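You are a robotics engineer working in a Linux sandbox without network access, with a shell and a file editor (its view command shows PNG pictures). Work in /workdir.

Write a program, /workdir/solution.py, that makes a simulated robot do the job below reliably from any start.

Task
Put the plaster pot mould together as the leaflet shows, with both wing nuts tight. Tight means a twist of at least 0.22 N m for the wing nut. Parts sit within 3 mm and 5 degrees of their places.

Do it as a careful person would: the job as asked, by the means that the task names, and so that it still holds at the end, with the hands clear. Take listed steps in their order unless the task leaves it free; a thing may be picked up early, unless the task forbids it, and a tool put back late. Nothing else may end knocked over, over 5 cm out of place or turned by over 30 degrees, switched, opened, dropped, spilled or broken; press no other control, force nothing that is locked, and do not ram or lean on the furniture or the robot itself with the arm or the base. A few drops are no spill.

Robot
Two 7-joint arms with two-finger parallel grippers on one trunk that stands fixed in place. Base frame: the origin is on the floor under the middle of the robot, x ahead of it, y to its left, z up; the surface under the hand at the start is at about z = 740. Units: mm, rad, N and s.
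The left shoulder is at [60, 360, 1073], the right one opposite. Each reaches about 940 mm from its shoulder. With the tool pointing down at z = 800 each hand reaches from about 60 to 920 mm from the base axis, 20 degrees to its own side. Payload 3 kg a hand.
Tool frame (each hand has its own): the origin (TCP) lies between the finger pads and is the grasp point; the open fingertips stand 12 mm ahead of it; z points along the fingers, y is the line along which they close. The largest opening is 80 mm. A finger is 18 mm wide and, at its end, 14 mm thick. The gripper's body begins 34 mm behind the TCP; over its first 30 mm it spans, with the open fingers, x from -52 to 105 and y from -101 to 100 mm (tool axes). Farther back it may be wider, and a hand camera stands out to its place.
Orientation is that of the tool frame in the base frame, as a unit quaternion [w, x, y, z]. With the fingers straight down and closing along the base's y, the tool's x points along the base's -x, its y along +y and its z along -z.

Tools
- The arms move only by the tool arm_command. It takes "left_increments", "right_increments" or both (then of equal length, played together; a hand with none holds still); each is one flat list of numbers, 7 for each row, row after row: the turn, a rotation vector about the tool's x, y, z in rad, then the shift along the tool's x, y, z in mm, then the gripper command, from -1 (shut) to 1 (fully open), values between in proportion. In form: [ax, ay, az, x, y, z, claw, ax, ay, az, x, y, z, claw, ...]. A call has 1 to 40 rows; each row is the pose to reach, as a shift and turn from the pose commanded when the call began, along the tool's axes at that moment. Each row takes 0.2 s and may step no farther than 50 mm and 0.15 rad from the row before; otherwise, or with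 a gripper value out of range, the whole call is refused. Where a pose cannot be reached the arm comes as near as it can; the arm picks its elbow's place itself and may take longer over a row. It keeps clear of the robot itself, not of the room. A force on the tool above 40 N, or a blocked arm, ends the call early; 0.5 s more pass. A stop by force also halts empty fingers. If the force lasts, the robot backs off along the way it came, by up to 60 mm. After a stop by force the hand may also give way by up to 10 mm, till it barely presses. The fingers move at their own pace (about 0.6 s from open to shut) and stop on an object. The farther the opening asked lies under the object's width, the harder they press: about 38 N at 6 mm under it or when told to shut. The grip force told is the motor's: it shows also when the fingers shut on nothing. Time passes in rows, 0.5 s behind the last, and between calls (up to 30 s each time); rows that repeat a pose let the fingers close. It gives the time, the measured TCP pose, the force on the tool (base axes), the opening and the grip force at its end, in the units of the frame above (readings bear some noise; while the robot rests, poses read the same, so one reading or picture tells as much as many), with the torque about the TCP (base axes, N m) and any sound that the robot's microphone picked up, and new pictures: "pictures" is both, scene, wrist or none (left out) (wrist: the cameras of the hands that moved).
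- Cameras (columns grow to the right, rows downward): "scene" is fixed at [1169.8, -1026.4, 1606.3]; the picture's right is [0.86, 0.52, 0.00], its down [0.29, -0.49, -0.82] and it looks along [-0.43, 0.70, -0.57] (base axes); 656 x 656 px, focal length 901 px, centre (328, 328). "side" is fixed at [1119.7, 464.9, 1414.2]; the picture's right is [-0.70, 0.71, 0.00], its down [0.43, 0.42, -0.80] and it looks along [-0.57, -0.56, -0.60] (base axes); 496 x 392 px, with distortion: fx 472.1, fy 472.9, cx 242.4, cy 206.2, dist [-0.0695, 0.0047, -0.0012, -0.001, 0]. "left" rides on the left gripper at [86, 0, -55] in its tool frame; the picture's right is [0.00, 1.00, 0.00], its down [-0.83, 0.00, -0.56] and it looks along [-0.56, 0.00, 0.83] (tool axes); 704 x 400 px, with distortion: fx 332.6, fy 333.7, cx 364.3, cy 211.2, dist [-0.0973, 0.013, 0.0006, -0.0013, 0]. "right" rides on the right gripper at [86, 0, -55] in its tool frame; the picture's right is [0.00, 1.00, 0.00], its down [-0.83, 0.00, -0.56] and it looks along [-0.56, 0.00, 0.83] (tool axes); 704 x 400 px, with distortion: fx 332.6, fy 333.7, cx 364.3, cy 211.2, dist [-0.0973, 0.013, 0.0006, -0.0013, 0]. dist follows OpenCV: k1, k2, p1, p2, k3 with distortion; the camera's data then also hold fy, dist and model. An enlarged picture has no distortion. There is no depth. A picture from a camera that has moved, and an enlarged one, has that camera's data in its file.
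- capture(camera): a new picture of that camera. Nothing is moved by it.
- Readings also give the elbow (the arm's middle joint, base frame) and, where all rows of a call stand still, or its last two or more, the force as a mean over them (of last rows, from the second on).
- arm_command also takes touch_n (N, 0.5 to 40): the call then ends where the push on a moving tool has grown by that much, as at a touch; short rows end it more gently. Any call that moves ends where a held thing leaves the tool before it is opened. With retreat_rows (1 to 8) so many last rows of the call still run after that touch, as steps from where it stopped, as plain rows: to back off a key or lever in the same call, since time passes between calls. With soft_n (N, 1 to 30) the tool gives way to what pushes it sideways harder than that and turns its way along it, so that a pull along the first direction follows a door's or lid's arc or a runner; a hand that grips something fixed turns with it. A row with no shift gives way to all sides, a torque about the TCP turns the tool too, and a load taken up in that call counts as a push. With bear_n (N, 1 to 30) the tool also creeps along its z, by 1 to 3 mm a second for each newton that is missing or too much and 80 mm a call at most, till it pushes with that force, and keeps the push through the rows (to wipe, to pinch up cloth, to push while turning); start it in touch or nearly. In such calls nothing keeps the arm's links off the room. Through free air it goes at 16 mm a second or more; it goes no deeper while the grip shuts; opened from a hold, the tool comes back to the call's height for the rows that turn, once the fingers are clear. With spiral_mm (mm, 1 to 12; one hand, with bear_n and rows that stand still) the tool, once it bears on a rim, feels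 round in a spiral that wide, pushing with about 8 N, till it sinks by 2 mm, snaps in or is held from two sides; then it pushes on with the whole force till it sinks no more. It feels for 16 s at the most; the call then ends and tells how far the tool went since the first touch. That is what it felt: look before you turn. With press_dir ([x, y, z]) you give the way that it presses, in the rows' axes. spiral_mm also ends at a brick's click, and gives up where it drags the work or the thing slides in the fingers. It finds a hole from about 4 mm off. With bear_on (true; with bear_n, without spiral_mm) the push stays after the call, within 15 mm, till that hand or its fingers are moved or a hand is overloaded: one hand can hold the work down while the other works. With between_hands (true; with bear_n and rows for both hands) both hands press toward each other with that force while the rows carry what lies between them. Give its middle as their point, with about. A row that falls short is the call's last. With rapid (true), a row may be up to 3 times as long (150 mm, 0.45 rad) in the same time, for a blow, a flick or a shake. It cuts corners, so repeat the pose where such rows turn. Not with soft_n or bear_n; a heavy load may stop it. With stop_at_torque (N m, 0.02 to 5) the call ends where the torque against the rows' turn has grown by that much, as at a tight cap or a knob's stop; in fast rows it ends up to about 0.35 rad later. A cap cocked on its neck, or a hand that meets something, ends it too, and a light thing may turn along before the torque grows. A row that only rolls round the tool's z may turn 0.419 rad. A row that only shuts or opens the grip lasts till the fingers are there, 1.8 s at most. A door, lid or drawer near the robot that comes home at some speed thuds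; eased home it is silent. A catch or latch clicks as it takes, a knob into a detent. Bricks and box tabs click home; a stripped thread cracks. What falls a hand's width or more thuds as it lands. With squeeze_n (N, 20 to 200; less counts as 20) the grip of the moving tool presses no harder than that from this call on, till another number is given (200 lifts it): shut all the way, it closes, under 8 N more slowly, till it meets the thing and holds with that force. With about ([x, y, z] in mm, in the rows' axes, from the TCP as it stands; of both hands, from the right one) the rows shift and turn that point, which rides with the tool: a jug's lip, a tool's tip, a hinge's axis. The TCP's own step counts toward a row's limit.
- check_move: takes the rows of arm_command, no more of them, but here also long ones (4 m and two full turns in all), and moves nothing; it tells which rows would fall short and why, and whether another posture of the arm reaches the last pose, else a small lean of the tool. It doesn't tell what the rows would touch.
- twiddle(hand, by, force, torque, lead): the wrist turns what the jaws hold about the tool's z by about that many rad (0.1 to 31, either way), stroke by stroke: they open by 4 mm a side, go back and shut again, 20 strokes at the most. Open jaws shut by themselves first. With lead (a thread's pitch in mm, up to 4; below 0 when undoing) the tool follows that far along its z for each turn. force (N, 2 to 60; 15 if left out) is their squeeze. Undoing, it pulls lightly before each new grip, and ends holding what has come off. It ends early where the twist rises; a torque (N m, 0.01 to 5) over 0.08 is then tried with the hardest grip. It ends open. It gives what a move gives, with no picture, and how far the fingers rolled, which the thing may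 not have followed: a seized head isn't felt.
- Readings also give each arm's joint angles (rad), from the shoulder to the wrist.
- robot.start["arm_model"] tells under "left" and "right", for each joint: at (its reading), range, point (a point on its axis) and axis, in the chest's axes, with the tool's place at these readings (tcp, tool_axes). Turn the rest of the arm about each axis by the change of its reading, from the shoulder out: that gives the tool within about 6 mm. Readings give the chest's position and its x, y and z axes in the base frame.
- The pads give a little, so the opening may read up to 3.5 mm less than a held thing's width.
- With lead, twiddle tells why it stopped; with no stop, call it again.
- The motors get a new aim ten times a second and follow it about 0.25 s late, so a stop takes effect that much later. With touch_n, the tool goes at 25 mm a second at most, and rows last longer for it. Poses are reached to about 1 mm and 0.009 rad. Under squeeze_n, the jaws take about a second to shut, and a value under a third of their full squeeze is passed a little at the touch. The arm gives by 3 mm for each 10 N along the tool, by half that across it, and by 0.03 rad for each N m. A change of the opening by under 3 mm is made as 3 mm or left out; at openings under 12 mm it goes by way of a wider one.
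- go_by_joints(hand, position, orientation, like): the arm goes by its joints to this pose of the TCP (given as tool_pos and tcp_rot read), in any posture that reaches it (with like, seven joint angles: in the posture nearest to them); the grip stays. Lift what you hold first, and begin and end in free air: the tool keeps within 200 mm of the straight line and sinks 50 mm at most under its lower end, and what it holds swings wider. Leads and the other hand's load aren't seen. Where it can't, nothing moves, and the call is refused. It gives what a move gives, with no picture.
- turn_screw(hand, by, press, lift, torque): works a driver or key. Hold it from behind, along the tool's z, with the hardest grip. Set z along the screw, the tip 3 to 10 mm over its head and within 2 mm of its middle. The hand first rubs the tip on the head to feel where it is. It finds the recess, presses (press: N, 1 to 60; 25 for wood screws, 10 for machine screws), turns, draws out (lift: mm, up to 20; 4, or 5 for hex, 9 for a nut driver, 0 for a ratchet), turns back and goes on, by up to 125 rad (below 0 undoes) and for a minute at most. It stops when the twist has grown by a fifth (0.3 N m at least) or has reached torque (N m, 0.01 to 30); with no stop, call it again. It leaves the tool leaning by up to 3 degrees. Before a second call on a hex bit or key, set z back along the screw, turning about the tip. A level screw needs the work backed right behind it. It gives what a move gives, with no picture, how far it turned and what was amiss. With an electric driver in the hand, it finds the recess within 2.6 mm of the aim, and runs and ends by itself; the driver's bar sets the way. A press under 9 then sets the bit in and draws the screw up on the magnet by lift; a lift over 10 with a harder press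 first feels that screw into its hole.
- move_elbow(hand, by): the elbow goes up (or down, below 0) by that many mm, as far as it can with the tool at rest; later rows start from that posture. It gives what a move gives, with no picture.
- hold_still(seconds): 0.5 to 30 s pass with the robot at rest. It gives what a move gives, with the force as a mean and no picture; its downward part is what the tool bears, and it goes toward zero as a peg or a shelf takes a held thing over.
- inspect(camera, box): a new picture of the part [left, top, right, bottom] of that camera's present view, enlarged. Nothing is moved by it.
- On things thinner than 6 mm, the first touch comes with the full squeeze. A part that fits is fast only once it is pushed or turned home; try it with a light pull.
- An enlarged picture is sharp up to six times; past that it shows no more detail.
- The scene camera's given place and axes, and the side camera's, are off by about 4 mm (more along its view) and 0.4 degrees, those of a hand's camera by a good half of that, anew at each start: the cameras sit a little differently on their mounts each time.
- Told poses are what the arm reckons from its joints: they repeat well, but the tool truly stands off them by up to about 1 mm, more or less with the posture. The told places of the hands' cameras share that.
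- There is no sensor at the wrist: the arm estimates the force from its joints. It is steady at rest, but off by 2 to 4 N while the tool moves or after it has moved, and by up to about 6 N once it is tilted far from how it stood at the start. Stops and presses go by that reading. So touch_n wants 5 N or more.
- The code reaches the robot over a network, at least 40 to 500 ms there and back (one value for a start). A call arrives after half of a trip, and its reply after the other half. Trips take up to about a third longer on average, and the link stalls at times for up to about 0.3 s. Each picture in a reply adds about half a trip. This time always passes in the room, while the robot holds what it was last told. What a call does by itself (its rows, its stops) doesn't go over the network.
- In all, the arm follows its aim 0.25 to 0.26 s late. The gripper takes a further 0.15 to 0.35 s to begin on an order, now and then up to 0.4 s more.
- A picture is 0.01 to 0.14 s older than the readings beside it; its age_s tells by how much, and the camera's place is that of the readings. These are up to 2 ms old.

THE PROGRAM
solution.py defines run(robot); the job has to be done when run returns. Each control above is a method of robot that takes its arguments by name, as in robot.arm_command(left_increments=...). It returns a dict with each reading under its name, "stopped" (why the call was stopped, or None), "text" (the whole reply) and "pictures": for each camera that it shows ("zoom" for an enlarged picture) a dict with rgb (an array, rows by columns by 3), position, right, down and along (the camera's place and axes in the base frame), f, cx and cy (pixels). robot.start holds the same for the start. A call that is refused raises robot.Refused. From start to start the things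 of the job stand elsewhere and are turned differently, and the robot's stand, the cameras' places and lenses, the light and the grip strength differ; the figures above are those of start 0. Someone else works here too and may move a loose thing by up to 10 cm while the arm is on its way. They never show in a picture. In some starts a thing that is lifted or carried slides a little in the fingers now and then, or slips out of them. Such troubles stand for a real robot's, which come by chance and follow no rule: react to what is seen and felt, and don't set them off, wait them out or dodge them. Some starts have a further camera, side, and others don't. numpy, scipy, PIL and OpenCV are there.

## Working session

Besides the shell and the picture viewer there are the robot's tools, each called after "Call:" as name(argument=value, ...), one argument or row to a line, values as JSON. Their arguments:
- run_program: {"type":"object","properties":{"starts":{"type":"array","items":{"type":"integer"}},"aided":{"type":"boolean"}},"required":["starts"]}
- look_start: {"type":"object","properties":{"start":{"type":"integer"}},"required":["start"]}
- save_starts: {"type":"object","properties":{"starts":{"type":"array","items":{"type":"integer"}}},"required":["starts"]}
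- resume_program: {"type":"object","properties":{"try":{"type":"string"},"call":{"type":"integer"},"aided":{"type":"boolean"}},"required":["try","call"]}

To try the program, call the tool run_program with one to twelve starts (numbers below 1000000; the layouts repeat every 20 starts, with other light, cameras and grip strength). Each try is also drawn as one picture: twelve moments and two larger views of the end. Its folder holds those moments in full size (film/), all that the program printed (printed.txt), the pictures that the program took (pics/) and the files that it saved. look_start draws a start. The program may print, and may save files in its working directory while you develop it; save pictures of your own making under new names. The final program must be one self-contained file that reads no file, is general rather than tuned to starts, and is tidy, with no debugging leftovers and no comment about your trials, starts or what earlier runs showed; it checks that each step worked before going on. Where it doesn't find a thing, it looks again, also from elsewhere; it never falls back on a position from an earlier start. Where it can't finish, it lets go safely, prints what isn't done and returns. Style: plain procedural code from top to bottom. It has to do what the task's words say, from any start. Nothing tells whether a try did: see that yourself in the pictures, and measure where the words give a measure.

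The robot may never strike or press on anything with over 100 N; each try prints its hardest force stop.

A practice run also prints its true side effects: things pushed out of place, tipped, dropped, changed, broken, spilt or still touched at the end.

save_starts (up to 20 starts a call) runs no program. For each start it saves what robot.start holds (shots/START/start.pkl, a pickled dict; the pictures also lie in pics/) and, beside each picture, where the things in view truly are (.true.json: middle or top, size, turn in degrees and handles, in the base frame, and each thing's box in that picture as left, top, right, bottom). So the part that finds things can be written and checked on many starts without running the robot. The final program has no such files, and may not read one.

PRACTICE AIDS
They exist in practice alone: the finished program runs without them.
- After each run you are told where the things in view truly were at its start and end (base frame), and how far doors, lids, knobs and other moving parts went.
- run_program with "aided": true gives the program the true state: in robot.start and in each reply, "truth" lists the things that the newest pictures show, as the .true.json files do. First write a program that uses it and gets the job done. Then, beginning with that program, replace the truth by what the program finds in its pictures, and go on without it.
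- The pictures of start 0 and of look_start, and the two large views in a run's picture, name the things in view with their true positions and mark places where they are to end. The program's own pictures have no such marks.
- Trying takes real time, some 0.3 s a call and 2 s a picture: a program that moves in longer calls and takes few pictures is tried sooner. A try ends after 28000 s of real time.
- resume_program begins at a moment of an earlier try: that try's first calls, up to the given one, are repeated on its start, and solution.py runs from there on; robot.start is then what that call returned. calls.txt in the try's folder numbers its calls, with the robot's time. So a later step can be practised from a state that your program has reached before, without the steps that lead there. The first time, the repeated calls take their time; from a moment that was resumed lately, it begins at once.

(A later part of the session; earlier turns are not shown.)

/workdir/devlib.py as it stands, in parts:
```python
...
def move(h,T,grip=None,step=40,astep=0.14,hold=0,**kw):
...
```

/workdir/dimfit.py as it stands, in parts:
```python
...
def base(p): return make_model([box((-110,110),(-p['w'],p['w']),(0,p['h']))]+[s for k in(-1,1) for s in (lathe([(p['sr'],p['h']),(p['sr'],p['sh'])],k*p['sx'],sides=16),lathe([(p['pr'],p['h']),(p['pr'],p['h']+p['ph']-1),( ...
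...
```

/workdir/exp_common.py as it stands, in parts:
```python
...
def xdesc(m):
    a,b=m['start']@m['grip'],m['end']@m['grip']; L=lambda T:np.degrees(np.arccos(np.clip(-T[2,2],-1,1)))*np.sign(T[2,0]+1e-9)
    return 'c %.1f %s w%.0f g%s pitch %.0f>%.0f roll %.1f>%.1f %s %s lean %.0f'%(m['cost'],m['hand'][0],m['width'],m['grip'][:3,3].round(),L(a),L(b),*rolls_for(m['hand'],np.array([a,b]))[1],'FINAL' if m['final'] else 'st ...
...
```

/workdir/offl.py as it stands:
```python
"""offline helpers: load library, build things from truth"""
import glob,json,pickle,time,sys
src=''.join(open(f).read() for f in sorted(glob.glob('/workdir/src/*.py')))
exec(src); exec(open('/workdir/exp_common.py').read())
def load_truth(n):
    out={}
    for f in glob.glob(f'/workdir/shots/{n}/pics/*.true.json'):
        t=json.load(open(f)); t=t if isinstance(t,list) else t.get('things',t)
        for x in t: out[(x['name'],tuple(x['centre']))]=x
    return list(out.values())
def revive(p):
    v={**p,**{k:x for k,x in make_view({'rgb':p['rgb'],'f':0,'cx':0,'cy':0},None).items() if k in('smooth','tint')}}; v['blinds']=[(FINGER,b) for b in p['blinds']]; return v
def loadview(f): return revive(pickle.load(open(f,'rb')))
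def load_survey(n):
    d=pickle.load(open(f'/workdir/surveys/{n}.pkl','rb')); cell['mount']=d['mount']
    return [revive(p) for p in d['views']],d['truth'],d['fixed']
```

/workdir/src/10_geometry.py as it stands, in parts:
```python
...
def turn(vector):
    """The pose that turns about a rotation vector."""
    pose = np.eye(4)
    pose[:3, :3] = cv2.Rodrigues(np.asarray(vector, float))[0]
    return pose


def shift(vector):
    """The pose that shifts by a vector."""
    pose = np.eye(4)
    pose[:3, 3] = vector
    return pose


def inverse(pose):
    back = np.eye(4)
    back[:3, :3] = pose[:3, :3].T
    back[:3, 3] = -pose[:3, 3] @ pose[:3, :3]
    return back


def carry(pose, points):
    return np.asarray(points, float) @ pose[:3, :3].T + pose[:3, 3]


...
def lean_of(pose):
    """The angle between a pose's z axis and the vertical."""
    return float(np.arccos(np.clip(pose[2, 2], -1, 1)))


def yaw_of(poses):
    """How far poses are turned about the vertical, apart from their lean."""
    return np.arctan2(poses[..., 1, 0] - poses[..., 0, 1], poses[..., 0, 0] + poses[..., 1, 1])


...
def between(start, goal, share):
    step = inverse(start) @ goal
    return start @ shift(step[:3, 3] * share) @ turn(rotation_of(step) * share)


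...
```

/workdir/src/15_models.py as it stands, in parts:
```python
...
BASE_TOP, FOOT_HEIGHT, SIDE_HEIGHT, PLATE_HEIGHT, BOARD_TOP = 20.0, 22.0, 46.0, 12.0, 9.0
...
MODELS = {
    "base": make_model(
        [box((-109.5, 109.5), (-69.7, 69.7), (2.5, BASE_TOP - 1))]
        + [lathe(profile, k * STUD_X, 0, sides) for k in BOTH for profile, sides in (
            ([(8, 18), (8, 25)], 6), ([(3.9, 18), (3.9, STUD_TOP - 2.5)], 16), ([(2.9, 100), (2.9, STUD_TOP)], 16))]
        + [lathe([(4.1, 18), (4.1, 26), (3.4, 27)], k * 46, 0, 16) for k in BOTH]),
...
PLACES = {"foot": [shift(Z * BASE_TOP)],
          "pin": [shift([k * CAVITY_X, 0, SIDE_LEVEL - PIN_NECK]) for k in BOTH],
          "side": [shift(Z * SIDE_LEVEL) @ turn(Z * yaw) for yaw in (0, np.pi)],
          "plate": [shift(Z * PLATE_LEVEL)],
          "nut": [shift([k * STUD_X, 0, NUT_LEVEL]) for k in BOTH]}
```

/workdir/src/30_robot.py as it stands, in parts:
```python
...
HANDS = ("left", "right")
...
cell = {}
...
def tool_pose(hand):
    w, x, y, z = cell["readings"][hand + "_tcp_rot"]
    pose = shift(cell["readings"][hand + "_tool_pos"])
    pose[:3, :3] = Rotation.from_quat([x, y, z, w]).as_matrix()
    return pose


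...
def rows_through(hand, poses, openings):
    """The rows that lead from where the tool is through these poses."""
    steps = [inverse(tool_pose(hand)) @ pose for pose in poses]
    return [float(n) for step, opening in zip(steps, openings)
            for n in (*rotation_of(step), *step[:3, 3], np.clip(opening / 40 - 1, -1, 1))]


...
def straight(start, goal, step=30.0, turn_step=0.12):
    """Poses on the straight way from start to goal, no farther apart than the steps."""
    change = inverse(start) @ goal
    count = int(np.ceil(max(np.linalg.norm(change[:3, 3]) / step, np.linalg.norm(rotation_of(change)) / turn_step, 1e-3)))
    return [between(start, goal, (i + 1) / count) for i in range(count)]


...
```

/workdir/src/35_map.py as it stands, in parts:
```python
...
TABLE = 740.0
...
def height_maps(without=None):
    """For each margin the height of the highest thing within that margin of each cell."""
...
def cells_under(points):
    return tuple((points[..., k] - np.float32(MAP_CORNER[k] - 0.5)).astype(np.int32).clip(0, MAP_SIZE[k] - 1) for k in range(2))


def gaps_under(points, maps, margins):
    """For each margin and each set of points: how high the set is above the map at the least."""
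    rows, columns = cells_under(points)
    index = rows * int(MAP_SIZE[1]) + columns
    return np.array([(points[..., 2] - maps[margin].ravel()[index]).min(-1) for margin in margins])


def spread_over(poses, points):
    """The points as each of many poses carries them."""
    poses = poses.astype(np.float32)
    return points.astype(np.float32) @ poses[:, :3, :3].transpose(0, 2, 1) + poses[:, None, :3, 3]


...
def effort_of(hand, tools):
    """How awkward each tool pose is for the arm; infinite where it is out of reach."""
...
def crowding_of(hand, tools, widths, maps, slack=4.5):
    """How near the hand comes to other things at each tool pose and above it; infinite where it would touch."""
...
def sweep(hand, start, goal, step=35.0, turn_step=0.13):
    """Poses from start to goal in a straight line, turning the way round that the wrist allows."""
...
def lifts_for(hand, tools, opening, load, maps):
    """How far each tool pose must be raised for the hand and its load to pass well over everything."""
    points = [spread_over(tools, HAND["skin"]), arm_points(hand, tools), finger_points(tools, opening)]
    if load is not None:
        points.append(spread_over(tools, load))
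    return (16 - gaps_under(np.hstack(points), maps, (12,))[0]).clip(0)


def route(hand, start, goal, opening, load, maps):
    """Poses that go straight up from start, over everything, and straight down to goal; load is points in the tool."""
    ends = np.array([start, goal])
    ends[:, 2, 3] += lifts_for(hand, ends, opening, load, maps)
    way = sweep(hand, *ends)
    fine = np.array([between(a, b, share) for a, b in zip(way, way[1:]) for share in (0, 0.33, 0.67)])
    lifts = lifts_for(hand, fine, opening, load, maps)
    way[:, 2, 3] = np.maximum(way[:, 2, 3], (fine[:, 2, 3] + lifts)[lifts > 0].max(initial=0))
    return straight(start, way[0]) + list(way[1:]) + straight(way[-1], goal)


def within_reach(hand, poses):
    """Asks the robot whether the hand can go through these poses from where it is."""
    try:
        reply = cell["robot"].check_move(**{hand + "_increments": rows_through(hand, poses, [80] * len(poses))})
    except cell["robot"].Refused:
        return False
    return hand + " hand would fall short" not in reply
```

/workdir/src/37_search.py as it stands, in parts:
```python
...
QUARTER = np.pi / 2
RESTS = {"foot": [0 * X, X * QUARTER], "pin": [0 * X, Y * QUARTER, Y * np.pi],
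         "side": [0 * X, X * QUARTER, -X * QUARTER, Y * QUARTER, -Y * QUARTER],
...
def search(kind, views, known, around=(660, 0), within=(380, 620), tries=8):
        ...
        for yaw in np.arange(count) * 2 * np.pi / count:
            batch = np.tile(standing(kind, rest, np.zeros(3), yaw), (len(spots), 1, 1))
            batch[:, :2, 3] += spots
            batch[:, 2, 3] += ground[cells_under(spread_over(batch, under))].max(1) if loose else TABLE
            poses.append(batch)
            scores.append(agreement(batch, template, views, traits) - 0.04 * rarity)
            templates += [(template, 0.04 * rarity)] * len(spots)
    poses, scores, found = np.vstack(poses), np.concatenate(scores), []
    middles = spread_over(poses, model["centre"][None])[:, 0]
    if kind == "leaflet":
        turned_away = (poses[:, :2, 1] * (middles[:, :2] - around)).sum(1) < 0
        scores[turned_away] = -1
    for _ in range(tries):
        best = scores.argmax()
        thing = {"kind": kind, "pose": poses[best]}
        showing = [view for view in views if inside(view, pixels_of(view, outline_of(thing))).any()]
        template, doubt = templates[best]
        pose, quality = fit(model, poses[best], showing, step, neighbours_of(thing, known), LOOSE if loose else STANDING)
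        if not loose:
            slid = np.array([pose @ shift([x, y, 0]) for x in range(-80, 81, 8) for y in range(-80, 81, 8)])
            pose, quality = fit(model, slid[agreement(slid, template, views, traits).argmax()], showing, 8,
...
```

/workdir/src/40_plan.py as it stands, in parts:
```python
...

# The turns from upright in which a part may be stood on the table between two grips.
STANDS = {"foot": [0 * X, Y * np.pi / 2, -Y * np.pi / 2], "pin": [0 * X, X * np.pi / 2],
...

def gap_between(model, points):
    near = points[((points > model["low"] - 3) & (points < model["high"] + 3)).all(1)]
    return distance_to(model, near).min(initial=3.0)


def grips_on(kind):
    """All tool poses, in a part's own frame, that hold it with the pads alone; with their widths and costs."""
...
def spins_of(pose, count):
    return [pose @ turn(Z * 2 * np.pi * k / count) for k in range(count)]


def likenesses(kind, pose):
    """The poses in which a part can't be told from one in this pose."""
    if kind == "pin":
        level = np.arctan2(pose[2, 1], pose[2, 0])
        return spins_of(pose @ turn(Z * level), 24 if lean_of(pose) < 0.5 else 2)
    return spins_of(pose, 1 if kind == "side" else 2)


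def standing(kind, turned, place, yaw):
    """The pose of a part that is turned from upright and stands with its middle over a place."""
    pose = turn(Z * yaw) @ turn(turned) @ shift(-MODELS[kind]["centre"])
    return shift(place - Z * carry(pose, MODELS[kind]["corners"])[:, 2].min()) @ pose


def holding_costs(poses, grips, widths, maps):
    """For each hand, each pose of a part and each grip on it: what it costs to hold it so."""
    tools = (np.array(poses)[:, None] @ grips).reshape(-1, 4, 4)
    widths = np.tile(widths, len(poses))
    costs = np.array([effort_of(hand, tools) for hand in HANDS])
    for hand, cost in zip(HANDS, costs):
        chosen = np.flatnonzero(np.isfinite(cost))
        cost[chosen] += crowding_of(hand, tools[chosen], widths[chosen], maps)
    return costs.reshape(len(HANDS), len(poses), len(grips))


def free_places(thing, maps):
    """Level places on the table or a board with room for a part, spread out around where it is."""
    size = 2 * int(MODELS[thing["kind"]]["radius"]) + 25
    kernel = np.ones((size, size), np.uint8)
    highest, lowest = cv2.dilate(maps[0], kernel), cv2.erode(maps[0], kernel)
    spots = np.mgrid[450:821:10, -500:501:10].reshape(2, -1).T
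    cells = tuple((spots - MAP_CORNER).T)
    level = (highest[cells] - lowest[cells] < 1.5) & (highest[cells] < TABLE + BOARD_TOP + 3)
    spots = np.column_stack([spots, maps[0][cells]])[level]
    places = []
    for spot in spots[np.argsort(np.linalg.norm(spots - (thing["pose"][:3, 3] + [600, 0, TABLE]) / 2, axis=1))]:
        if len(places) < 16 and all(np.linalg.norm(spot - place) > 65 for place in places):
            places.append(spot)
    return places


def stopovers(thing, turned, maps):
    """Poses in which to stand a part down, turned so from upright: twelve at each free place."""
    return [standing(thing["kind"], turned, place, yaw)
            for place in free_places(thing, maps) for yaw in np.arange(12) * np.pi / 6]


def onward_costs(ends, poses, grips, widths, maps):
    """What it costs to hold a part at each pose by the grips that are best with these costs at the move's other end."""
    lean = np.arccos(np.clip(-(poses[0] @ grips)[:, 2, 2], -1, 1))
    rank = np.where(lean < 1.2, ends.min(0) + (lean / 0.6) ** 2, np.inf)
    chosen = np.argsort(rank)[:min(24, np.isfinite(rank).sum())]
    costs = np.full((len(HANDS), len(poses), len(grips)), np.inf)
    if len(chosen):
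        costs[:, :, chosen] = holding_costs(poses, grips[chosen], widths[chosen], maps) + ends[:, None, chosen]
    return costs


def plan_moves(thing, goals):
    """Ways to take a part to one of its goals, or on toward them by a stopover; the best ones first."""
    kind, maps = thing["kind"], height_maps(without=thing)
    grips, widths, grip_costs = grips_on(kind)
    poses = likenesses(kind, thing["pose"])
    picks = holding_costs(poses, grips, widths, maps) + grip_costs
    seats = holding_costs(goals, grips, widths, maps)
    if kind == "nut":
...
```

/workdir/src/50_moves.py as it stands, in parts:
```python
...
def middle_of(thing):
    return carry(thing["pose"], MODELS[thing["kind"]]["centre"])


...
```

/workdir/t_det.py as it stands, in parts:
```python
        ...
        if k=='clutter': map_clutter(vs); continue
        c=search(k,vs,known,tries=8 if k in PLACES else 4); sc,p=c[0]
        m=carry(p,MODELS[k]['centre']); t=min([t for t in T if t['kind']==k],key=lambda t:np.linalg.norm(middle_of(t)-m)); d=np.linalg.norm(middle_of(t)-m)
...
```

```bash
cd /workdir; python3 - <<'E'
p='src/37_search.py'; s=open(p).read()
s=s.replace('''    middles = spread_over(poses, model["centre"][None])[:, 0]
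''','''    middles = spread_over(poses, model["centre"][None])[:, 0]
    if kind == "leaflet":
        turned_away = (poses[:, :2, 1] * (middles[:, :2] - around)).sum(1) < 0
        scores[turned_away] = -1
''')
open(p,'w').write(s)
p='t_det.py'; s=open(p).read(); s=s.replace("sc,p=c[0] if k!='leaflet' else max(c,key=lambda r:r[0]+.25*((inverse(r[1])@known[2]['pose'])[1,3]<0))","sc,p=c[0]"); open(p,'w').write(s)
E
export OMP_NUM_THREADS=1; (python3 t_det.py 6 7 0 > tmp/a.txt 2>&1 & python3 t_det.py 13 16 5 > tmp/b.txt 2>&1; wait); cat tmp/a.txt tmp/b.txt | sort -n; cat t_plan.py
```

```text
0 51s  ra 1.56(1.05) bl 1.86(1.15) ba 1.60(0.77) pl 1.72(0.57) le 1.07(0.48) fo 1.89(1.08) si 1.78(1.74) si 1.74(1.04)[4/5 L5] pi 1.19(1.11) pi 1.11(0.95)[2/176 L91] nu 1.44(1.12) nu 1.06(0.96)[4/10 L0]
5 50s  ra 1.64(0.99) bl 1.64(1.37) ba 1.81(0.84) pl 1.94(0.71) le 1.24(0.69) fo 1.87(1.24) si 2.01(1.84) si 1.84(1.07) pi 1.37(1.26) pi 1.26(0.80) nu 1.46(1.38) nu 1.38(0.98)
6 46s  ra 1.54(1.17) bl 1.69(1.22) ba 1.86(0.84) pl 1.84(0.63) le 1.22(0.89) fo 1.86(1.08) si 1.85(1.78) si 1.78(1.12) pi 1.30(1.28) pi 1.28(0.82) nu 1.33(1.31) nu 1.31(0.85)
7 46s  ra 1.61(1.30) bl 1.78(1.65) ba 1.70(0.82) pl 1.83(0.57) le 1.28(0.62) fo 1.81(1.48) si 1.90(1.80) si 1.80(0.98) pi 1.11(0.98) pi 0.98(0.90) nu 1.29(1.09) nu 1.09(0.83)[2/140 L99]
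13 46s  ra 1.61(1.16) bl 1.62(1.20) ba 1.74(1.19) pl 1.95(0.64) le 1.18(0.45) fo 1.93(1.28) si 1.90(1.89) si 1.89(0.91) pi 1.34(1.16) pi 1.16(0.88) nu 1.43(1.09) nu 0.88(0.75)[1/54 L41]
16 47s  ra 1.61(1.46) bl 1.78(1.68) ba 1.88(1.16) pl 1.91(0.70) le 1.25(0.62) fo 1.79(1.09) si 2.00(1.91) si 1.91(1.29) pi 1.32(1.16) pi 1.16(0.83) nu 1.44(1.42) nu 1.42(1.14)
exec(open('/workdir/offl.py').read())
for n in map(int,sys.argv[1:]):
    xthings(load_truth(n)); B=[t for t in cell['things'] if t['kind']=='base'][0]['pose']; print('== start',n)
    for kind,places in PLACES.items():
        free=list(places)
        for th in [t for t in cell['things'] if t['kind']==kind]:
            for leg in range(4):
                goals=[g for p in free for g in (spins_of(B@p,24) if kind=='nut' else likenesses(kind,B@p))]
                if kind=='nut': goals=[shift(Z*10)@g for g in goals]
                t0=time.time(); mv=plan_moves(th,goals)
                if not mv: print(kind,'NO PLAN',th['pose'][:3,3]); break
                m=mv[0]; print(kind,'%.1fs'%(time.time()-t0),xdesc(m)); th['pose']=m['end']
                if m['final']:
                    free.pop(int(np.argmin([np.linalg.norm(carry(B@p,MODELS[kind]['centre'])-carry(m['end'],MODELS[kind]['centre'])) for p in free]))); break
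```

```bash
cd /workdir
ls runs; cut -c1-200 runs/013_start5/printed.txt | head -70; cut -c1-170 runs/008_start5/printed.txt | head -70
```

```text
002_start2
003_start0
004_start5
005_start19
006_start0
006_start1
006_start2
006_start3
006_start4
006_start5
006_start6
006_start7
006_start8
006_start9
007_start5
008_start5
009_start5
010_start5
011_start5
012_start5
013_start5
014_start5
015_start5
016_start0
016_start7
017_start1
017_start10
017_start2
017_start3
017_start4
017_start5
017_start6
017_start8
017_start9
018_start11
018_start12
018_start13
018_start14
018_start15
018_start16
018_start17
018_start18
018_start19
cal 0.84 77.7 [ 86.06   0.47 -56.55]
1 base base [650.13  59.47 739.37] yaw -37.5 lean 0.1 q 0.78
2 plate plate [650.19  60.45 827.03] yaw 142.5 lean 0.1 q 0.87
3 seen nut [ 707.42 -346.12  739.54] yaw 144.7 lean 0.5 q 0.52
c 2.2 r w19 g[ 0.  0. 17.] pitch 0>-0 roll 1.4>-0.7 FINAL [587. 108. 848.] lean 0
4 seen nut [ 677.65 -340.83  739.19] yaw 142.9 lean 0.2 q 0.68
c 4.7 r w19 g[ 0.  0. 14.] pitch 0>-0 roll 1.5>-0.7 FINAL [587. 108. 848.] lean 0
5 hover nut [ 677.58 -340.48  739.39] yaw 142.8 lean 0.6
6 gripped p [ 677.  -340.8  753.5] F [ 2.5  1.  -1.8] Tz -0.01 gap 17.4 short 0.8 width 19.0
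7 load nut [585.9  108.08 856.17] yaw -7.1 lean 0.6 q 0.65
8 target base [650.39  59.08 739.42] yaw -37.5 lean 0.2 q 0.56
grasp [-0.13  0.04 15.03]
9 touch nut [586.95 107.81 847.07] yaw -7.7 lean 0.0 p [587.  107.9 862.1] F [ 1.2  0.2 -0.6] Tz 0.04 gap 17.0
10 first p [586.6 108.  861.7] F [-4.  -1.4  3.9] Tz 0.19 gap 17.0
11    nut nut [587.03 107.56 846.31] yaw 173.3 lean 0.3 q 0.66 high 6.82
12 stroke p [586.3 108.9 860.2] F [-2.4  1.1  4. ] Tz -0.14 gap 17.0 turned 3.14 s False high 6.06
13 stroke p [586.7 108.2 859.9] F [-2.5  0.4 -0.3] Tz 0.02 gap 17.0 turned 3.15 s False high 5.44
14 stroke p [586.4 107.8 858.9] F [-0.9  1.6 -0.8] Tz 0.13 gap 17.0 turned 3.14 s False high 4.81
15    nut nut [587.26 107.71 844.11] yaw 172.8 lean 0.2 q 0.67 high 4.81
16 stroke p [586.5 109.5 858.4] F [-2.9  2.6 -1. ] Tz -0.01 gap 17.0 turned 3.15 s False high 3.86
17 stroke p [587.5 108.6 857.6] F [ 1.  -0.1 -0.4] Tz 0.02 gap 17.0 turned 3.14 s False high 3.23
18 stroke p [587.  107.6 857. ] F [ 3.6  1.  -2.5] Tz 0.05 gap 17.0 turned 3.15 s False high 2.6
19    nut nut [587.45 107.89 842.19] yaw 175.0 lean 0.2 q 0.62 high 2.6
20 stroke p [586.7 107.8 856.9] F [-0.4 -0.6 -0.8] Tz -0.20 gap 17.0 turned 3.14 s False high 1.94
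21 stroke p [586.3 107.7 855.3] F [-3.1  0.5 -1.2] Tz 0.03 gap 17.0 turned 3.15 s False high 1.31
22 stroke p [586.2 107.9 855.6] F [-1.8  0.1 -1.1] Tz 0.02 gap 17.0 turned 3.15 s False high 0.69
23    nut nut [587.2  107.66 840.45] yaw 177.3 lean 0.3 q 0.57 high 0.69
24 stroke p [586.2 107.2 854.9] F [ 1.7  0.7 -0.7] Tz -0.20 gap 16.6 turned 3.14 s False high 0.2
25 stroke p [586.2 107.7 854.7] F [-3.2  0.3 -2.1] Tz -0.03 gap 15.9 turned 3.14 s False high -0.43
26 stroke p [587.  107.7 853.7] F [ 0.3 -0.1 -1.5] Tz -0.13 gap 15.9 turned 3.14 s False high -1.05
27    nut nut [587.18 107.7  838.57] yaw 172.0 lean 0.0 q 0.24 high -1.05
28 stroke p [587.  108.1 855.2] F [ 2.6  2.4 -0.5] Tz 0.06 gap 16.3 turned 3.01 s True high -1.65
  step Tz 0.15 gap 16.3 yaw -0.018 []
  step Tz 0.26 gap 16.3 yaw -0.048 []
  step Tz 0.72 gap 16.6 yaw -0.068 []
29 open p [586.6 108.3 854.8] F [ 0.3  0.7 -0.9] Tz -0.13 gap 39.6
30 end nut [587.18 107.7  839.63] yaw -5.4 lean 0.2 q 0.28
31 seen nut [ 653.52 -189.23  748.04] yaw -104.9 lean 0.3 q 0.57
c 2.6 r w19 g[ 0.  0. 17.] pitch 0>-0 roll -0.2>-0.9 FINAL [714.  10. 847.] lean 0
32 hover nut [ 653.74 -189.42  748.33] yaw -105.1 lean 0.8
33 gripped p [ 654.2 -188.8  765.3] F [-0.1 -0.6 -1.9] Tz 0.07 gap 16.6 short 0.88 width 19.0
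34 load nut [714.43  10.73 855.08] yaw -22.4 lean 1.0 q 0.62
35 target base [650.39  59.08 739.42] yaw -37.5 lean 0.2 q 0.14
grasp [ 1.04  0.04 16.92]
36 touch nut [713.82  11.32 850.78] yaw -22.6 lean 0.2 p [712.8  11.5 867.7] F [0.4 0.9 1.3] Tz -0.03 gap 16.6
37 first p [716.2   8.4 867.7] F [ 0.1 -0.2  2.8] Tz 0.02 gap 16.6
38    nut nut [714.76   8.9  847.43] yaw 158.8 lean 1.1 q 0.51 high 6.88
39 stroke p [713.7  11.4 863.5] F [2.4 1.3 3.9] Tz 0.00 gap 17.4 turned 3.13 s False high 7.58
40 stroke p [714.8   9.7 861.3] F [0.9 1.6 1.8] Tz -0.19 gap 16.3 turned 3.13 s False high 6.96
41 stroke p [715.6  11.9 863.8] F [2.4 3.  6.5] Tz -0.11 gap 4.1 turned 3.14 s False high 6.34
42    nut nut [714.15  10.34 845.55] yaw 157.0 lean 0.0 q 0.04 high 6.34
43 stroke p [709.1  16.6 860.4] F [-6.   5.9  6.1] Tz -0.08 gap 0.0 turned 3.14 s False high 5.71
44 stroke p [713.9   9.7 861.2] F [-2.8 -1.4  3.3] Tz -0.22 gap 0.0 turned 3.14 s False high 5.09
45 stroke p [714.5   9.9 858. ] F [ 1.   0.6 -0.2] Tz 0.07 gap 0.0 turned 3.15 s False high 4.46
46    nut nut [714.15  10.34 843.68] yaw 157.0 lean 0.0 q 0.03 high 4.46
47 stroke p [714.5  10.3 858. ] F [ 0.1 -0.3 -1.2] Tz 0.02 gap 0.0 turned 3.14 s False high 3.84
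48 stroke p [713.7  11.  857.8] F [ 1.2  1.4 -0.8] Tz 0.04 gap 0.0 turned 3.14 s False high 3.21
49 stroke p [714.3  10.7 856.9] F [1.2 0.4 0.2] Tz -0.07 gap 0.0 turned 3.15 s False high 2.59
50    nut nut [714.15  10.34 841.8 ] yaw 157.0 lean 0.0 q 0.02 high 2.59
51 stroke p [714.3  10.7 857. ] F [ 0.6  1.5 -0.7] Tz -0.04 gap 0.0 turned 3.14 s False high 1.96
52 stroke p [714.7   9.7 855.8] F [ 0.3  1.7 -1.9] Tz -0.21 gap 0.0 turned 3.14 s False high 1.34
53 stroke p [714.1  10.3 855.2] F [ 0.6  0.9 -0.1] Tz -0.24 gap 0.0 turned 3.14 s False high 0.71
54    nut nut [714.15  10.34 839.93] yaw 157.0 lean 0.0 q 0.02 high 0.71
55 stroke p [714.9  10.3 854.4] F [ 1.   0.5 -1.6] Tz 0.02 gap 0.0 turned 3.14 s False high 0.09
56 stroke p [714.1   9.9 853.1] F [-0.4  0.4  0.8] Tz 0.01 gap 0.0 turned 3.15 s False high -0.54
57 stroke p [714.3  10.  854. ] F [ 0.6 -0.5  0. ] Tz -0.17 gap 0.0 turned 3.14 s False high -1.16
58    nut nut [714.15  10.34 838.05] yaw 157.0 lean 0.0 q 0.02 high -1.16
59 stroke p [714.4  11.2 854. ] F [-0.3 -0.1  0.5] Tz 0.19 gap 0.0 turned 3.14 s False high -1.79
  step Tz -0.15 gap 0.0 yaw -0.427 []
  step Tz -0.06 gap 0.0 yaw -0.456 []
cal 0.85
cal 0.84
1 base base [650.57  59.59 740.81] yaw -37.6 lean 0.1 q 0.78
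2 seen foot [655.2  300.34 748.69] yaw -90.2 lean 0.1 q 0.82
c 6.0 l w58 g[30.  0. 17.] pitch -0>0 roll -0.7>0.6 FINAL [651.  60. 759.] lean 0
3 hover foot [655.3  300.42 748.73] yaw -90.2 lean 0.1
4 gripped p [655.5 330.6 766.4] F [1.2 0.6 0.8] Tz 0.01 gap 57.7 short 0.39 width 58
5 load foot [652.89  57.74 797.54] yaw 142.3 lean 7.6 q 0.79
6 target base [651.32  60.25 740.99] yaw -37.7 lean 0.3 q 0.63
7 load foot [651.06  60.43 773.39] yaw 142.2 lean 0.5 q 0.72
8 target base [650.78  60.25 741.12] yaw -37.7 lean 0.3 q 0.88
9 over p [675.5  41.9 789.6] F [ 0.7  0.1 -2. ] Tz 0.06 gap 57.7
10 touch p [675.3  41.8 780.5] F [1.3 2.1 1.2] Tz 0.08 gap 57.7 high [-0.06  0.46  0.79] s stopped in row 6 (left hand): the force on the tool changed by as much as was a
11 placed foot [650.95  60.17 759.32] yaw 142.4 lean 0.2 q 0.79
12 base base [650.66  60.29 741.06] yaw -37.6 lean 0.1
   off [0.27 0.09 0.26]
13 seen pin [541.15 337.12 748.36] yaw -170.0 lean 0.6 q 0.4
c 1.4 l w12 g[ 0.  0. 27.] pitch -1>0 roll -1.4>0.7 FINAL [632.  75. 770.] lean 0
14 hover pin [540.96 337.4  747.84] yaw -170.1 lean 0.6
15 gripped p [540.8 337.3 775.7] F [0.2 0.7 2.1] Tz 0.07 gap 10.7 short 0.62 width 12
16 load pin [631.88  74.67 818.12] yaw -34.4 lean 0.8 q 0.58
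17 target foot [650.83  59.99 760.1 ] yaw 142.2 lean 0.2 q 0.83
18 load pin [631.07  75.15 787.95] yaw -33.8 lean 0.8 q 0.59
19 target foot [650.73  59.94 759.96] yaw 142.2 lean 0.2 q 0.81
20 over p [630.1  74.3 812.9] F [1.9 0.7 0.3] Tz -0.06 gap 10.7
21 touch p [631.2  74.6 796.8] F [ 1.1 -0.1  2. ] Tz 0.21 gap 10.7 high [ 1.09  0.37 -1.52] s stopped in row 7 (left hand): the force on the tool changed by as much as wa
22 placed pin [630.56  75.61 769.67] yaw -35.5 lean 1.0 q 0.57
23 base base [649.97  60.38 740.77] yaw -37.9 lean 0.2
   off [-0.76  0.11  0.32]
24 seen pin [608.3  390.68 748.43] yaw 53.6 lean 0.3 q 0.47
c 2.4 l w12 g[ 2.  0. 30.] pitch -15>-15 roll 0.8>1.0 FINAL [669.  46. 769.] lean 0
25 hover pin [609.15 390.77 747.99] yaw 53.7 lean 0.8
26 gripped p [607.1 390.7 777.7] F [0.3 1.7 2.9] Tz 0.03 gap 10.7 short 0.31 width 12
27 load pin [669.63  46.25 814.38] yaw 166.4 lean 1.0 q 0.54
28 target foot [649.99  60.6  759.77] yaw 142.3 lean 0.2 q 0.86
29 load pin [668.46  45.92 787.16] yaw 166.3 lean 0.3 q 0.62
30 target foot [649.92  60.6  759.88] yaw 142.3 lean 0.1 q 0.82
31 over p [668.8  43.6 814.8] F [-0.3  1.   0.5] Tz 0.14 gap 10.7
32 touch p [670.2  43.9 800.9] F [1.8 1.  1.3] Tz 0.01 gap 10.7 high [0.65 0.21 0.25] s stopped in row 7 (left hand): the force on the tool changed by as much as was aske
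33 placed pin [668.83  45.98 770.03] yaw 162.4 lean 1.6 q 0.46
34 base base [649.97  60.22 741.36] yaw -37.5 lean 0.2
   off [-0.44  0.12  0.23]
35 seen side [742.93 292.96 749.01] yaw -99.9 lean 0.1 q 0.82
c 1.7 l w29 g[ 0. 14. 38.] pitch -0>0 roll -0.9>0.6 FINAL [650.  60. 781.] lean 0
36 hover side [743.12 293.11 748.72] yaw -99.9 lean 0.1
37 gripped p [757.1 290.9 787.2] F [ 1.  -0.4  0.6] Tz 0.17 gap 28.9 short 0.58 width 29.0
38 load side [653.46  62.83 824.89] yaw -37.6 lean 0.5 q 0.84
39 target foot [650.19  60.38 759.79] yaw 142.1 lean 0.1 q 0.76
40 load side [652.93  63.18 795.55] yaw -37.6 lean 0.6 q 0.8
41 target foot [650.23  60.4  759.96] yaw 142.2 lean 0.1 q 0.83
42 over p [659.7  72.1 827. ] F [ 0.7  1.2 -0.9] Tz 0.02 gap 28.9
43 touch p [659.1  71.5 820.2] F [1.1 2.  2.3] Tz 0.03 gap 28.9 high [-0.12  0.06  0.42] s stopped in row 5 (left hand): the force on the tool changed by as much as was a
44 placed side [649.42  60.52 781.73] yaw -38.2 lean 0.6 q 0.7
45 base base [649.83  60.75 741.39] yaw -37.8 lean 0.2
   off [-0.31 -0.47  0.34]
46 seen side [ 539.64 -294.87  747.95] yaw -116.7 lean 0.0 q 0.88
c 3.6 r w14 g[-24.  22.  44.] pitch -0>0 roll -0.2>2.0 FINAL [650.  61. 781.] lean 0
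47 hover side [ 539.3  -294.84  748.16] yaw -116.8 lean 0.1
48 gripped p [ 569.5 -283.2  792.6] F [ 0.7 -0.7  0.1] Tz 0.15 gap 13.3 short 0.24 width 14.5
49 load side [646.93  55.78 818.95] yaw 142.6 lean 3.4 q 0.8
50 target foot [651.09  59.7  759.96] yaw 142.2 lean 0.1 q 0.56
51 load side [648.96  56.46 795.02] yaw 142.2 lean 0.2 q 0.79
52 target foot [651.17  59.64 759.96] yaw 142.1 lean 0.2 q 0.74
53 over p [655.7  26.2 836.3] F [ 1.1  1.3 -1.3] Tz -0.01 gap 12.9
54 touch p [656.1  26.8 829.2] F [-0.6 -0.7 -0.6] Tz -0.12 gap 12.9 high [ 0.16 -0.28  0.04] s stopped in row 5 (right hand): the force on the tool changed by as much as 
55 placed side [650.64  59.03 781.12] yaw 142.3 lean 0.7 q 0.76
56 base base [650.31  58.39 741.11] yaw -37.5 lean 0.2
   off [ 0.14 -0.61  0.01]
57 seen plate [ 733.98 -203.54  760.46] yaw -91.1 lean 0.1 q 0.81
c 1.8 r w58 g[ 0.  0. 14.] pitch 0>-0 roll -0.5>-1.1 FINAL [650.  59. 827.] lean 0
```

```bash
cd /workdir; cat exp3.py; tail -5 runs/013_start5/calls.txt | cut -c1-300; grep -n "text" -r runs/00[1-4]*/printed.txt | head -3 | cut -c1-1500
```

```text
def steps(h,th,limit):
    for stroke in range(4):
        way,op=regrip_way(h,th); play(h,way,op); start=way[-1]; out=[]; hit=False
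        for i in range(15):
            if room_to_turn(h)<.4: break
            r=call('arm_command',**{h+'_increments':[0,0,.07,0,0,0,-1,0,0,.14,0,0,0,-1,0,0,.2,0,0,0,-1]},stop_at_torque=limit); out.append('%.2f%s/%.1f'%(r[h+'_wrist_torque'][2],'S' if r['stopped'] else '',opening_of(h)))
            if r['stopped'] or r[h+'_wrist_torque'][2]>limit: hit=True; break
        a=note_turn(h,th,start,3); print('  steps %.2f'%a,*out,[(k,r[k]) for k in r if 'joint' not in k and not k.startswith(('left','right','chest')) and k not in('text','truth','pictures','t')])
        see_nut(h,th,(0,.2,.4,.6))
        if hit: break
def run(robot):
    xresume(robot); h='right'; cell['busy']=h
    if np.linalg.norm(tool_pose(h)[:3,3]-[600,0,980])>200: print('diverged'); return
    travel(h,shift([620,HANDED[h]*330,1050])@DOWN@turn(Y*.44)); print('cal %.2f'%calibrate_camera(h),opening_of(h),cell['mount'][h][:3,3])
    base=cell['base']=[t for t in cell['things'] if t['kind']=='base'][0]; plate=[t for t in cell['things'] if t['kind']=='plate'][0]
    v=views_of(base); note('base',base,v,q=refit(base,v,3,(5,5,3,.005,.005,.05)))
    nuts=[t for t in cell['things'] if t['kind']=='nut'][::-1]
    for th,place in zip(nuts,PLACES['nut']):
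        for attempt in range(3):
            xupdate(th); v=views_of(th); note('seen',th,v,q=refit(th,v,4,LOOSE)); th['pose']=shift(Z*(749 if th['pose'][2,3]>745 else 740)-Z*th['pose'][2,3])@th['pose']
            m=first_within_reach([m for m in plan_moves(th,spins_of(shift(Z*8)@base['pose']@place,24)) if m['hand']==h]); print(xdesc(m))
            if take(th,m,v): break
        else: print('take failed'); return
        th['place']=place
        if not start_nut(h,th) or not run_down(h,th,0.5): print('failed'); leave_nut(h); return
        if th is nuts[0]: leave_nut(h)
    steps(h,nuts[1],.5); leave_nut(h)
    for th in (nuts[0],nuts[1],nuts[0]):
        if not reach_nut(h,th): print('lost'); return
        steps(h,th,.6); leave_nut(h)
    v=views_of(base); note('base',base,v,q=refit(base,v,3,(5,5,3,.005,.005,.05))); note('plate',plate,v,q=refit(plate,v,2,(5,5,3,.05,.05,.05)))
494 908.2 s inspect
495 914.1 s arm_command
496 914.1 s inspect
497 918.2 s arm_command
498 918.3 s inspect
runs/003_start0/printed.txt:2:dict_keys(['stopped', 'text', 'taken', 'truth', 'pictures']) taken
runs/003_start0/printed.txt:11:dict_keys(['stopped', 'text', 't', 'left_tool_pos', 'left_tcp_rot', 'left_wrist_force', 'left_wrist_torque', 'left_finger_gap', 'left_grip_force', 'left_joint angles', 'left_elbow', 'right_tool_pos', 'right_tcp_rot', 'right_wrist_force', 'right_wrist_torque', 'right_finger_gap', 'right_grip_force', 'right_joint angles', 'right_elbow', "left joints allow a turn about the tool's z of", 'chest position', 'chest axes', 'truth', 'pictures'])
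runs/003_start0/printed.txt:32:dict_keys(['stopped', 'text', 'left hand would fall short', 'truth', 'pictures'])
```

```bash
cd /workdir; mkdir -p old; cp -r src old/src_ctx4; python3 - <<'E'
import re
p='src/40_plan.py'; s=open(p).read()
a=s.index("# The turns from upright in which a part may be stood"); b=s.index("def gap_between")
s=s[:a]+'''# The turns from upright in which a part may be stood on the table between two grips,
# and the leans from which it rocks back upright when it is let go.
STANDS = {"foot": [0 * X, Y * QUARTER], "pin": [0 * X, Y * QUARTER], "side": [0 * X, Y * QUARTER, -Y * QUARTER],
          "plate": [0 * X], "nut": [0 * X, X * 1.69]}
ROCKS = {"nut": [X * 0.3, Y * 0.3, X * 0.55, Y * 0.55]}


'''+s[b:]
a=s.index("def holding_costs")
s=s[:a]+'''def free_places(thing, maps):
    """Level places on the table or a board with room for a part and the hand round it, well spread out."""
    kernel = np.ones((2 * int(MODELS[thing["kind"]]["radius"]) + 25,) * 2, np.uint8)
    highest, lowest = cv2.dilate(maps[0], kernel), cv2.erode(maps[0], kernel)
    room = ndimage.distance_transform_edt(maps[0] < TABLE + BOARD_TOP + 5)
    spots = np.mgrid[450:801:10, -420:421:10].reshape(2, -1).T
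    cells = cells_under(spots)
    level = (highest[cells] - lowest[cells] < 1.5) & (highest[cells] < TABLE + BOARD_TOP + 3)
    worth = room[cells].clip(0, 110) - 0.25 * np.linalg.norm(spots - (middle_of(thing)[:2] + [600, 0]) / 2, axis=1)
    places = []
    for spot in np.column_stack([spots, maps[0][cells]])[level][np.argsort(-worth[level])]:
        if len(places) < 8 and all(np.linalg.norm(spot - place) > 90 for place in places):
            places.append(spot)
    return places


def stations_of(thing, goals, maps):
    """The poses in which a part is, may be let go on its way, and is to end.

    Each comes with what speaks against leaving it so, and with the number of the pose that it then settles in.
    """
    kind = thing["kind"]
    stations = [(pose, np.inf, -1) for pose in likenesses(kind, thing["pose"])]
    for place in free_places(thing, maps):
        for yaw in np.arange(12) * np.pi / 6:
            upright = len(stations)
            for k, turned in enumerate(STANDS[kind] + ROCKS.get(kind, [])):
                settled = upright + k * (k < len(STANDS[kind]))
                stations.append((standing(kind, turned, place, yaw), 7 + 0.7 * k, settled))
    return [np.array(column) for column in zip(*stations, *((goal, 0, -1) for goal in goals))]


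def cheapest_way(costs, drawbacks, settled):
    """Up to three moves, each as hand, station, next station and grip, that take a part to a goal at least cost."""
    onward, stages, way = np.full(len(settled), np.inf), [], []
    for _ in range(3):
        leaving = costs + (drawbacks + np.where(settled < 0, 0, onward[settled]))[:, None]
        taking = costs + leaving.min(1, keepdims=True)
        onward = taking.min((0, 2))
        stages.append((taking, leaving))
    station = np.where(np.isinf(drawbacks), onward, np.inf).argmin()
    while station >= 0 and np.isfinite(onward[station]):
        taking, leaving = stages.pop()
        side, grip = np.unravel_index(taking[:, station].argmin(), taking[:, station].shape)
        way.append((side, station, leaving[side, :, grip].argmin(), grip))
        station = settled[way[-1][2]]
    return way


def plan_move(thing, goals):
    """The best move that takes a part to one of its goals, or on toward them; None if there is none."""
    maps = height_maps(without=thing)
    grips, widths, grip_costs = grips_on(thing["kind"])
    poses, drawbacks, settled = stations_of(thing, goals, maps)
    tools = poses[:, None] @ grips
    costs = np.array([effort_of(hand, tools.reshape(-1, 4, 4)).reshape(len(poses), -1) + 0.4 * (hand != cell["busy"])
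                      for hand in HANDS]) + grip_costs / 2
    if thing["kind"] == "nut":
        costs[:, -len(goals):, (grips[:, 2, 2] > -0.999) | (widths > 20)] = np.inf
    checked = set()
    while way := cheapest_way(costs, drawbacks, settled):
        unchecked = {(move[0], station) for move in way for station in move[1:3]} - checked
        checked |= unchecked
        for side, station in unchecked:
            some = np.flatnonzero(np.isfinite(costs[side, station]))
            costs[side, station, some] += crowding_of(HANDS[side], tools[station, some], widths[some], maps)
        if not unchecked:
            side, start, end, grip = way[0]
            if not within_reach(HANDS[side], tools[[start], grip]):
                costs[side, start, grip] = np.inf
            elif not within_reach(HANDS[side], tools[[start, end], grip]):
                costs[side, end, grip] = np.inf
            else:
                return {"hand": HANDS[side], "start": poses[start], "end": poses[end], "grip": grips[grip],
                        "width": widths[grip], "final": len(way) == 1}
    return None
'''
open(p,'w').write(s)

p='src/35_map.py'; s=open(p).read()
a=s.index("def route(")
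s=s[:a]+'''def route(hand, start, goal, opening, load, maps):
    """Poses that go straight up from start, and poses that go on over everything and straight down to goal."""
    ends = np.array([start, goal])
    ends[:, 2, 3] += lifts_for(hand, ends, opening, load, maps)
    way = sweep(hand, *ends)
    fine = np.array([between(a, b, share) for a, b in zip(way, way[1:]) for share in (0, 0.33, 0.67)])
    lifts = lifts_for(hand, fine, opening, load, maps)
    way[:, 2, 3] = np.maximum(way[:, 2, 3], (fine[:, 2, 3] + lifts)[lifts > 0].max(initial=0))
    return straight(start, way[0]), [*way[1:], *straight(way[-1], goal), goal]


def within_reach(hand, tools):
    """Asks the robot whether the hand can come down to each of these poses in turn."""
    make_way(hand)
    way = [tool_pose(hand)]
    for tool in tools:
        over = shift(Z * 100) @ tool
        way += [*sweep(hand, way[-1], over, 200, 0.7)[1:], tool, over]
    try:
        reply = cell["robot"].check_move(**{hand + "_increments": rows_through(hand, way[1:-1], [80] * len(way))})
    except cell["robot"].Refused:
        return False
    return hand + " hand would fall short" not in reply
'''
open(p,'w').write(s)

p='src/37_search.py'; s=open(p).read()
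s=s.replace('''RESTS = {"foot": [0 * X, X * QUARTER], "pin"''','''RESTS = {"foot": [0 * X, X * QUARTER, Y * QUARTER, Y * np.pi], "pin"''')
open(p,'w').write(s)
E
cat > t_plan.py <<'E'
exec(open('/workdir/offl.py').read())
within_reach=lambda h,t:True
cell['busy']=None
for n in map(int,sys.argv[1:]):
    F,cl=pickle.load(open('surveys/found%d.pkl'%n,'rb')); cell.update(things=F,clutter=cl.astype(np.float32),grips=cell.get('grips',{})); base=[t for t in F if t['kind']=='base'][0]; print('== start',n)
    for t in F:
        if t['kind'] not in PLACES: t['pose']=shift(Z*(TABLE-t['pose'][2,3]))@t['pose']
    if n in(8,10,18): base['pose']=shift(-40*base['pose'][:3,0]*np.sign(base['pose'][0,0]))@base['pose']
    B=base['pose']
    for kind,places in PLACES.items():
        free=list(places)
        for th in [t for t in cell['things'] if t['kind']==kind]:
            pts=carry(th['pose'],MODELS[kind]['skin']); th['pose']=shift(-Z*np.clip(gaps_under(pts,height_maps(th),(0,))[0],-2.5,2.5))@th['pose']
            for leg in range(4):
                goals=[g for p in free for g in (spins_of(shift(Z*7.5)@B@p,24) if kind=='nut' else likenesses(kind,B@p))]
                t0=time.time(); m=plan_move(th,goals)
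                if not m: print(kind,'NO PLAN',th['pose'][:3,3],np.degrees(lean_of(th['pose']))); break
                m['cost']=0; dt=time.time()-t0; d=xdesc(m)
                if dt>4 or not m['final'] or leg or abs((m['start']@m['grip'])[2,2])<.85 or abs((m['end']@m['grip'])[2,2])<.85: print(kind,'%.1fs'%dt,d[6:])
                th['pose']=m['end']; cell['busy']=m['hand']
                if kind=='nut' and lean_of(m['end'])<.6 and not m['final']: th['pose']=standing(kind,0*X,[*middle_of(th)[:2],carry(th['pose'],MODELS[kind]['corners'])[:,2].min()],yaw_of(m['end']))
                if m['final']:
                    free.pop(int(np.argmin([np.linalg.norm(carry(B@p,MODELS[kind]['centre'])-carry(m['end'],MODELS[kind]['centre'])) for p in free]))); break
            else: print(kind,'LOOP')
E
export OMP_NUM_THREADS=1; (timeout 560 python3 t_plan.py 0 2 4 6 8 10 12 14 16 18 > tmp/a.txt 2>&1 & timeout 560 python3 t_plan.py 1 3 5 7 9 11 13 15 17 19 > tmp/b.txt 2>&1; wait); cat tmp/a.txt tmp/b.txt | sed 's/  */ /g'
```

```text
== start 0
pin 3.3s r w12 g[-9. 0. 21.] pitch 1>0 roll -0.6>-0.6 stop [ 570. -285. 755.] lean 90
pin 0.7s r w12 g[ 9. 0. 30.] pitch 45>-45 roll -0.3>1.1 FINAL [662. -79. 770.] lean 0
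side 1.3s l w46 g[33. 24. 23.] pitch 46>-45 roll 2.5>-0.3 stop [820. 270. 798.] lean 90
side 0.4s l w29 g[ 3. 14. 37.] pitch 52>-38 roll -1.6>1.4 FINAL [638. -77. 782.] lean 0
== start 2
pin 3.2s l w12 g[-13. 0. 21.] pitch -3>0 roll 0.9>-1.4 stop [508. 423. 746.] lean 90
pin 0.7s l w12 g[ 9. 0. 30.] pitch 45>-45 roll -1.1>1.0 FINAL [655. 175. 770.] lean 0
side NO PLAN [808.29 482.9 751.6 ] 12.558496010227374
nut 5.3s r w43 g[ 0. 12. 15.] pitch 9>66 roll 1.3>-1.2 stop [ 615. -147. 754.] lean 32
nut 0.4s r w19 g[ 0. 0. 15.] pitch 0>-0 roll 0.1>1.4 FINAL [554. 151. 847.] lean 0
nut 1.2s r w43 g[ 0. 12. 17.] pitch -9>58 roll -0.6>-1.7 stop [614. -30. 755.] lean 32
nut 0.3s l w19 g[ 0. 0. 15.] pitch 0>-0 roll -0.2>1.3 FINAL [710. 188. 848.] lean 0
== start 4
== start 6
nut NO PLAN [ 575.37 -208.21 749.74] 98.87134711789011
== start 8
== start 10
foot NO PLAN [832.1 355.06 747.47] 11.589021257127284
side NO PLAN [781.12 183.94 749.06] 0.2534471933028563
== start 12
nut 4.1s r w43 g[ 0. 12. 17.] pitch -7>58 roll -0.7>-1.4 stop [ 575. -227. 754.] lean 32
nut 0.3s r w19 g[ 0. 0. 15.] pitch 0>-0 roll -0.0>1.4 FINAL [636. 74. 848.] lean 0
== start 14
nut NO PLAN [ 524.43 -259.95 749.7 ] 98.64856268805153
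== start 16
== start 18
== start 1
== start 3
pin 0.7s l w12 g[10. 0. 28.] pitch 37>-52 roll 2.1>-0.2 FINAL [664. 39. 770.] lean 0
side NO PLAN [ 621.53 -197.85 749.33] 0.17961797787000575
nut 3.6s r w43 g[ 0. 12. 17.] pitch -10>58 roll -0.9>-1.5 stop [444. -60. 745.] lean 32
nut 0.4s l w19 g[ 0. 0. 15.] pitch 0>0 roll 0.0>-1.0 FINAL [717. 58. 848.] lean 0
== start 5
nut 0.4s r w43 g[ 0. 0. 23.] pitch -1>0 roll -0.2>-0.6 stop [ 500. -270. 740.] lean 0
nut 0.4s r w19 g[ 0. 0. 15.] pitch 0>0 roll 1.0>1.4 FINAL [714. 10. 847.] lean 0
== start 7
nut 1.0s r w43 g[ 0. 12. 20.] pitch -24>43 roll 1.5>-1.4 stop [444. 10. 745.] lean 32
nut 0.3s l w19 g[ 0. 0. 15.] pitch 0>0 roll -0.1>0.8 FINAL [742. 57. 847.] lean 0
== start 9
== start 11
== start 13
nut NO PLAN [458.76 320.1 746.18] 40.84358787917842
== start 15
== start 17
== start 19
```

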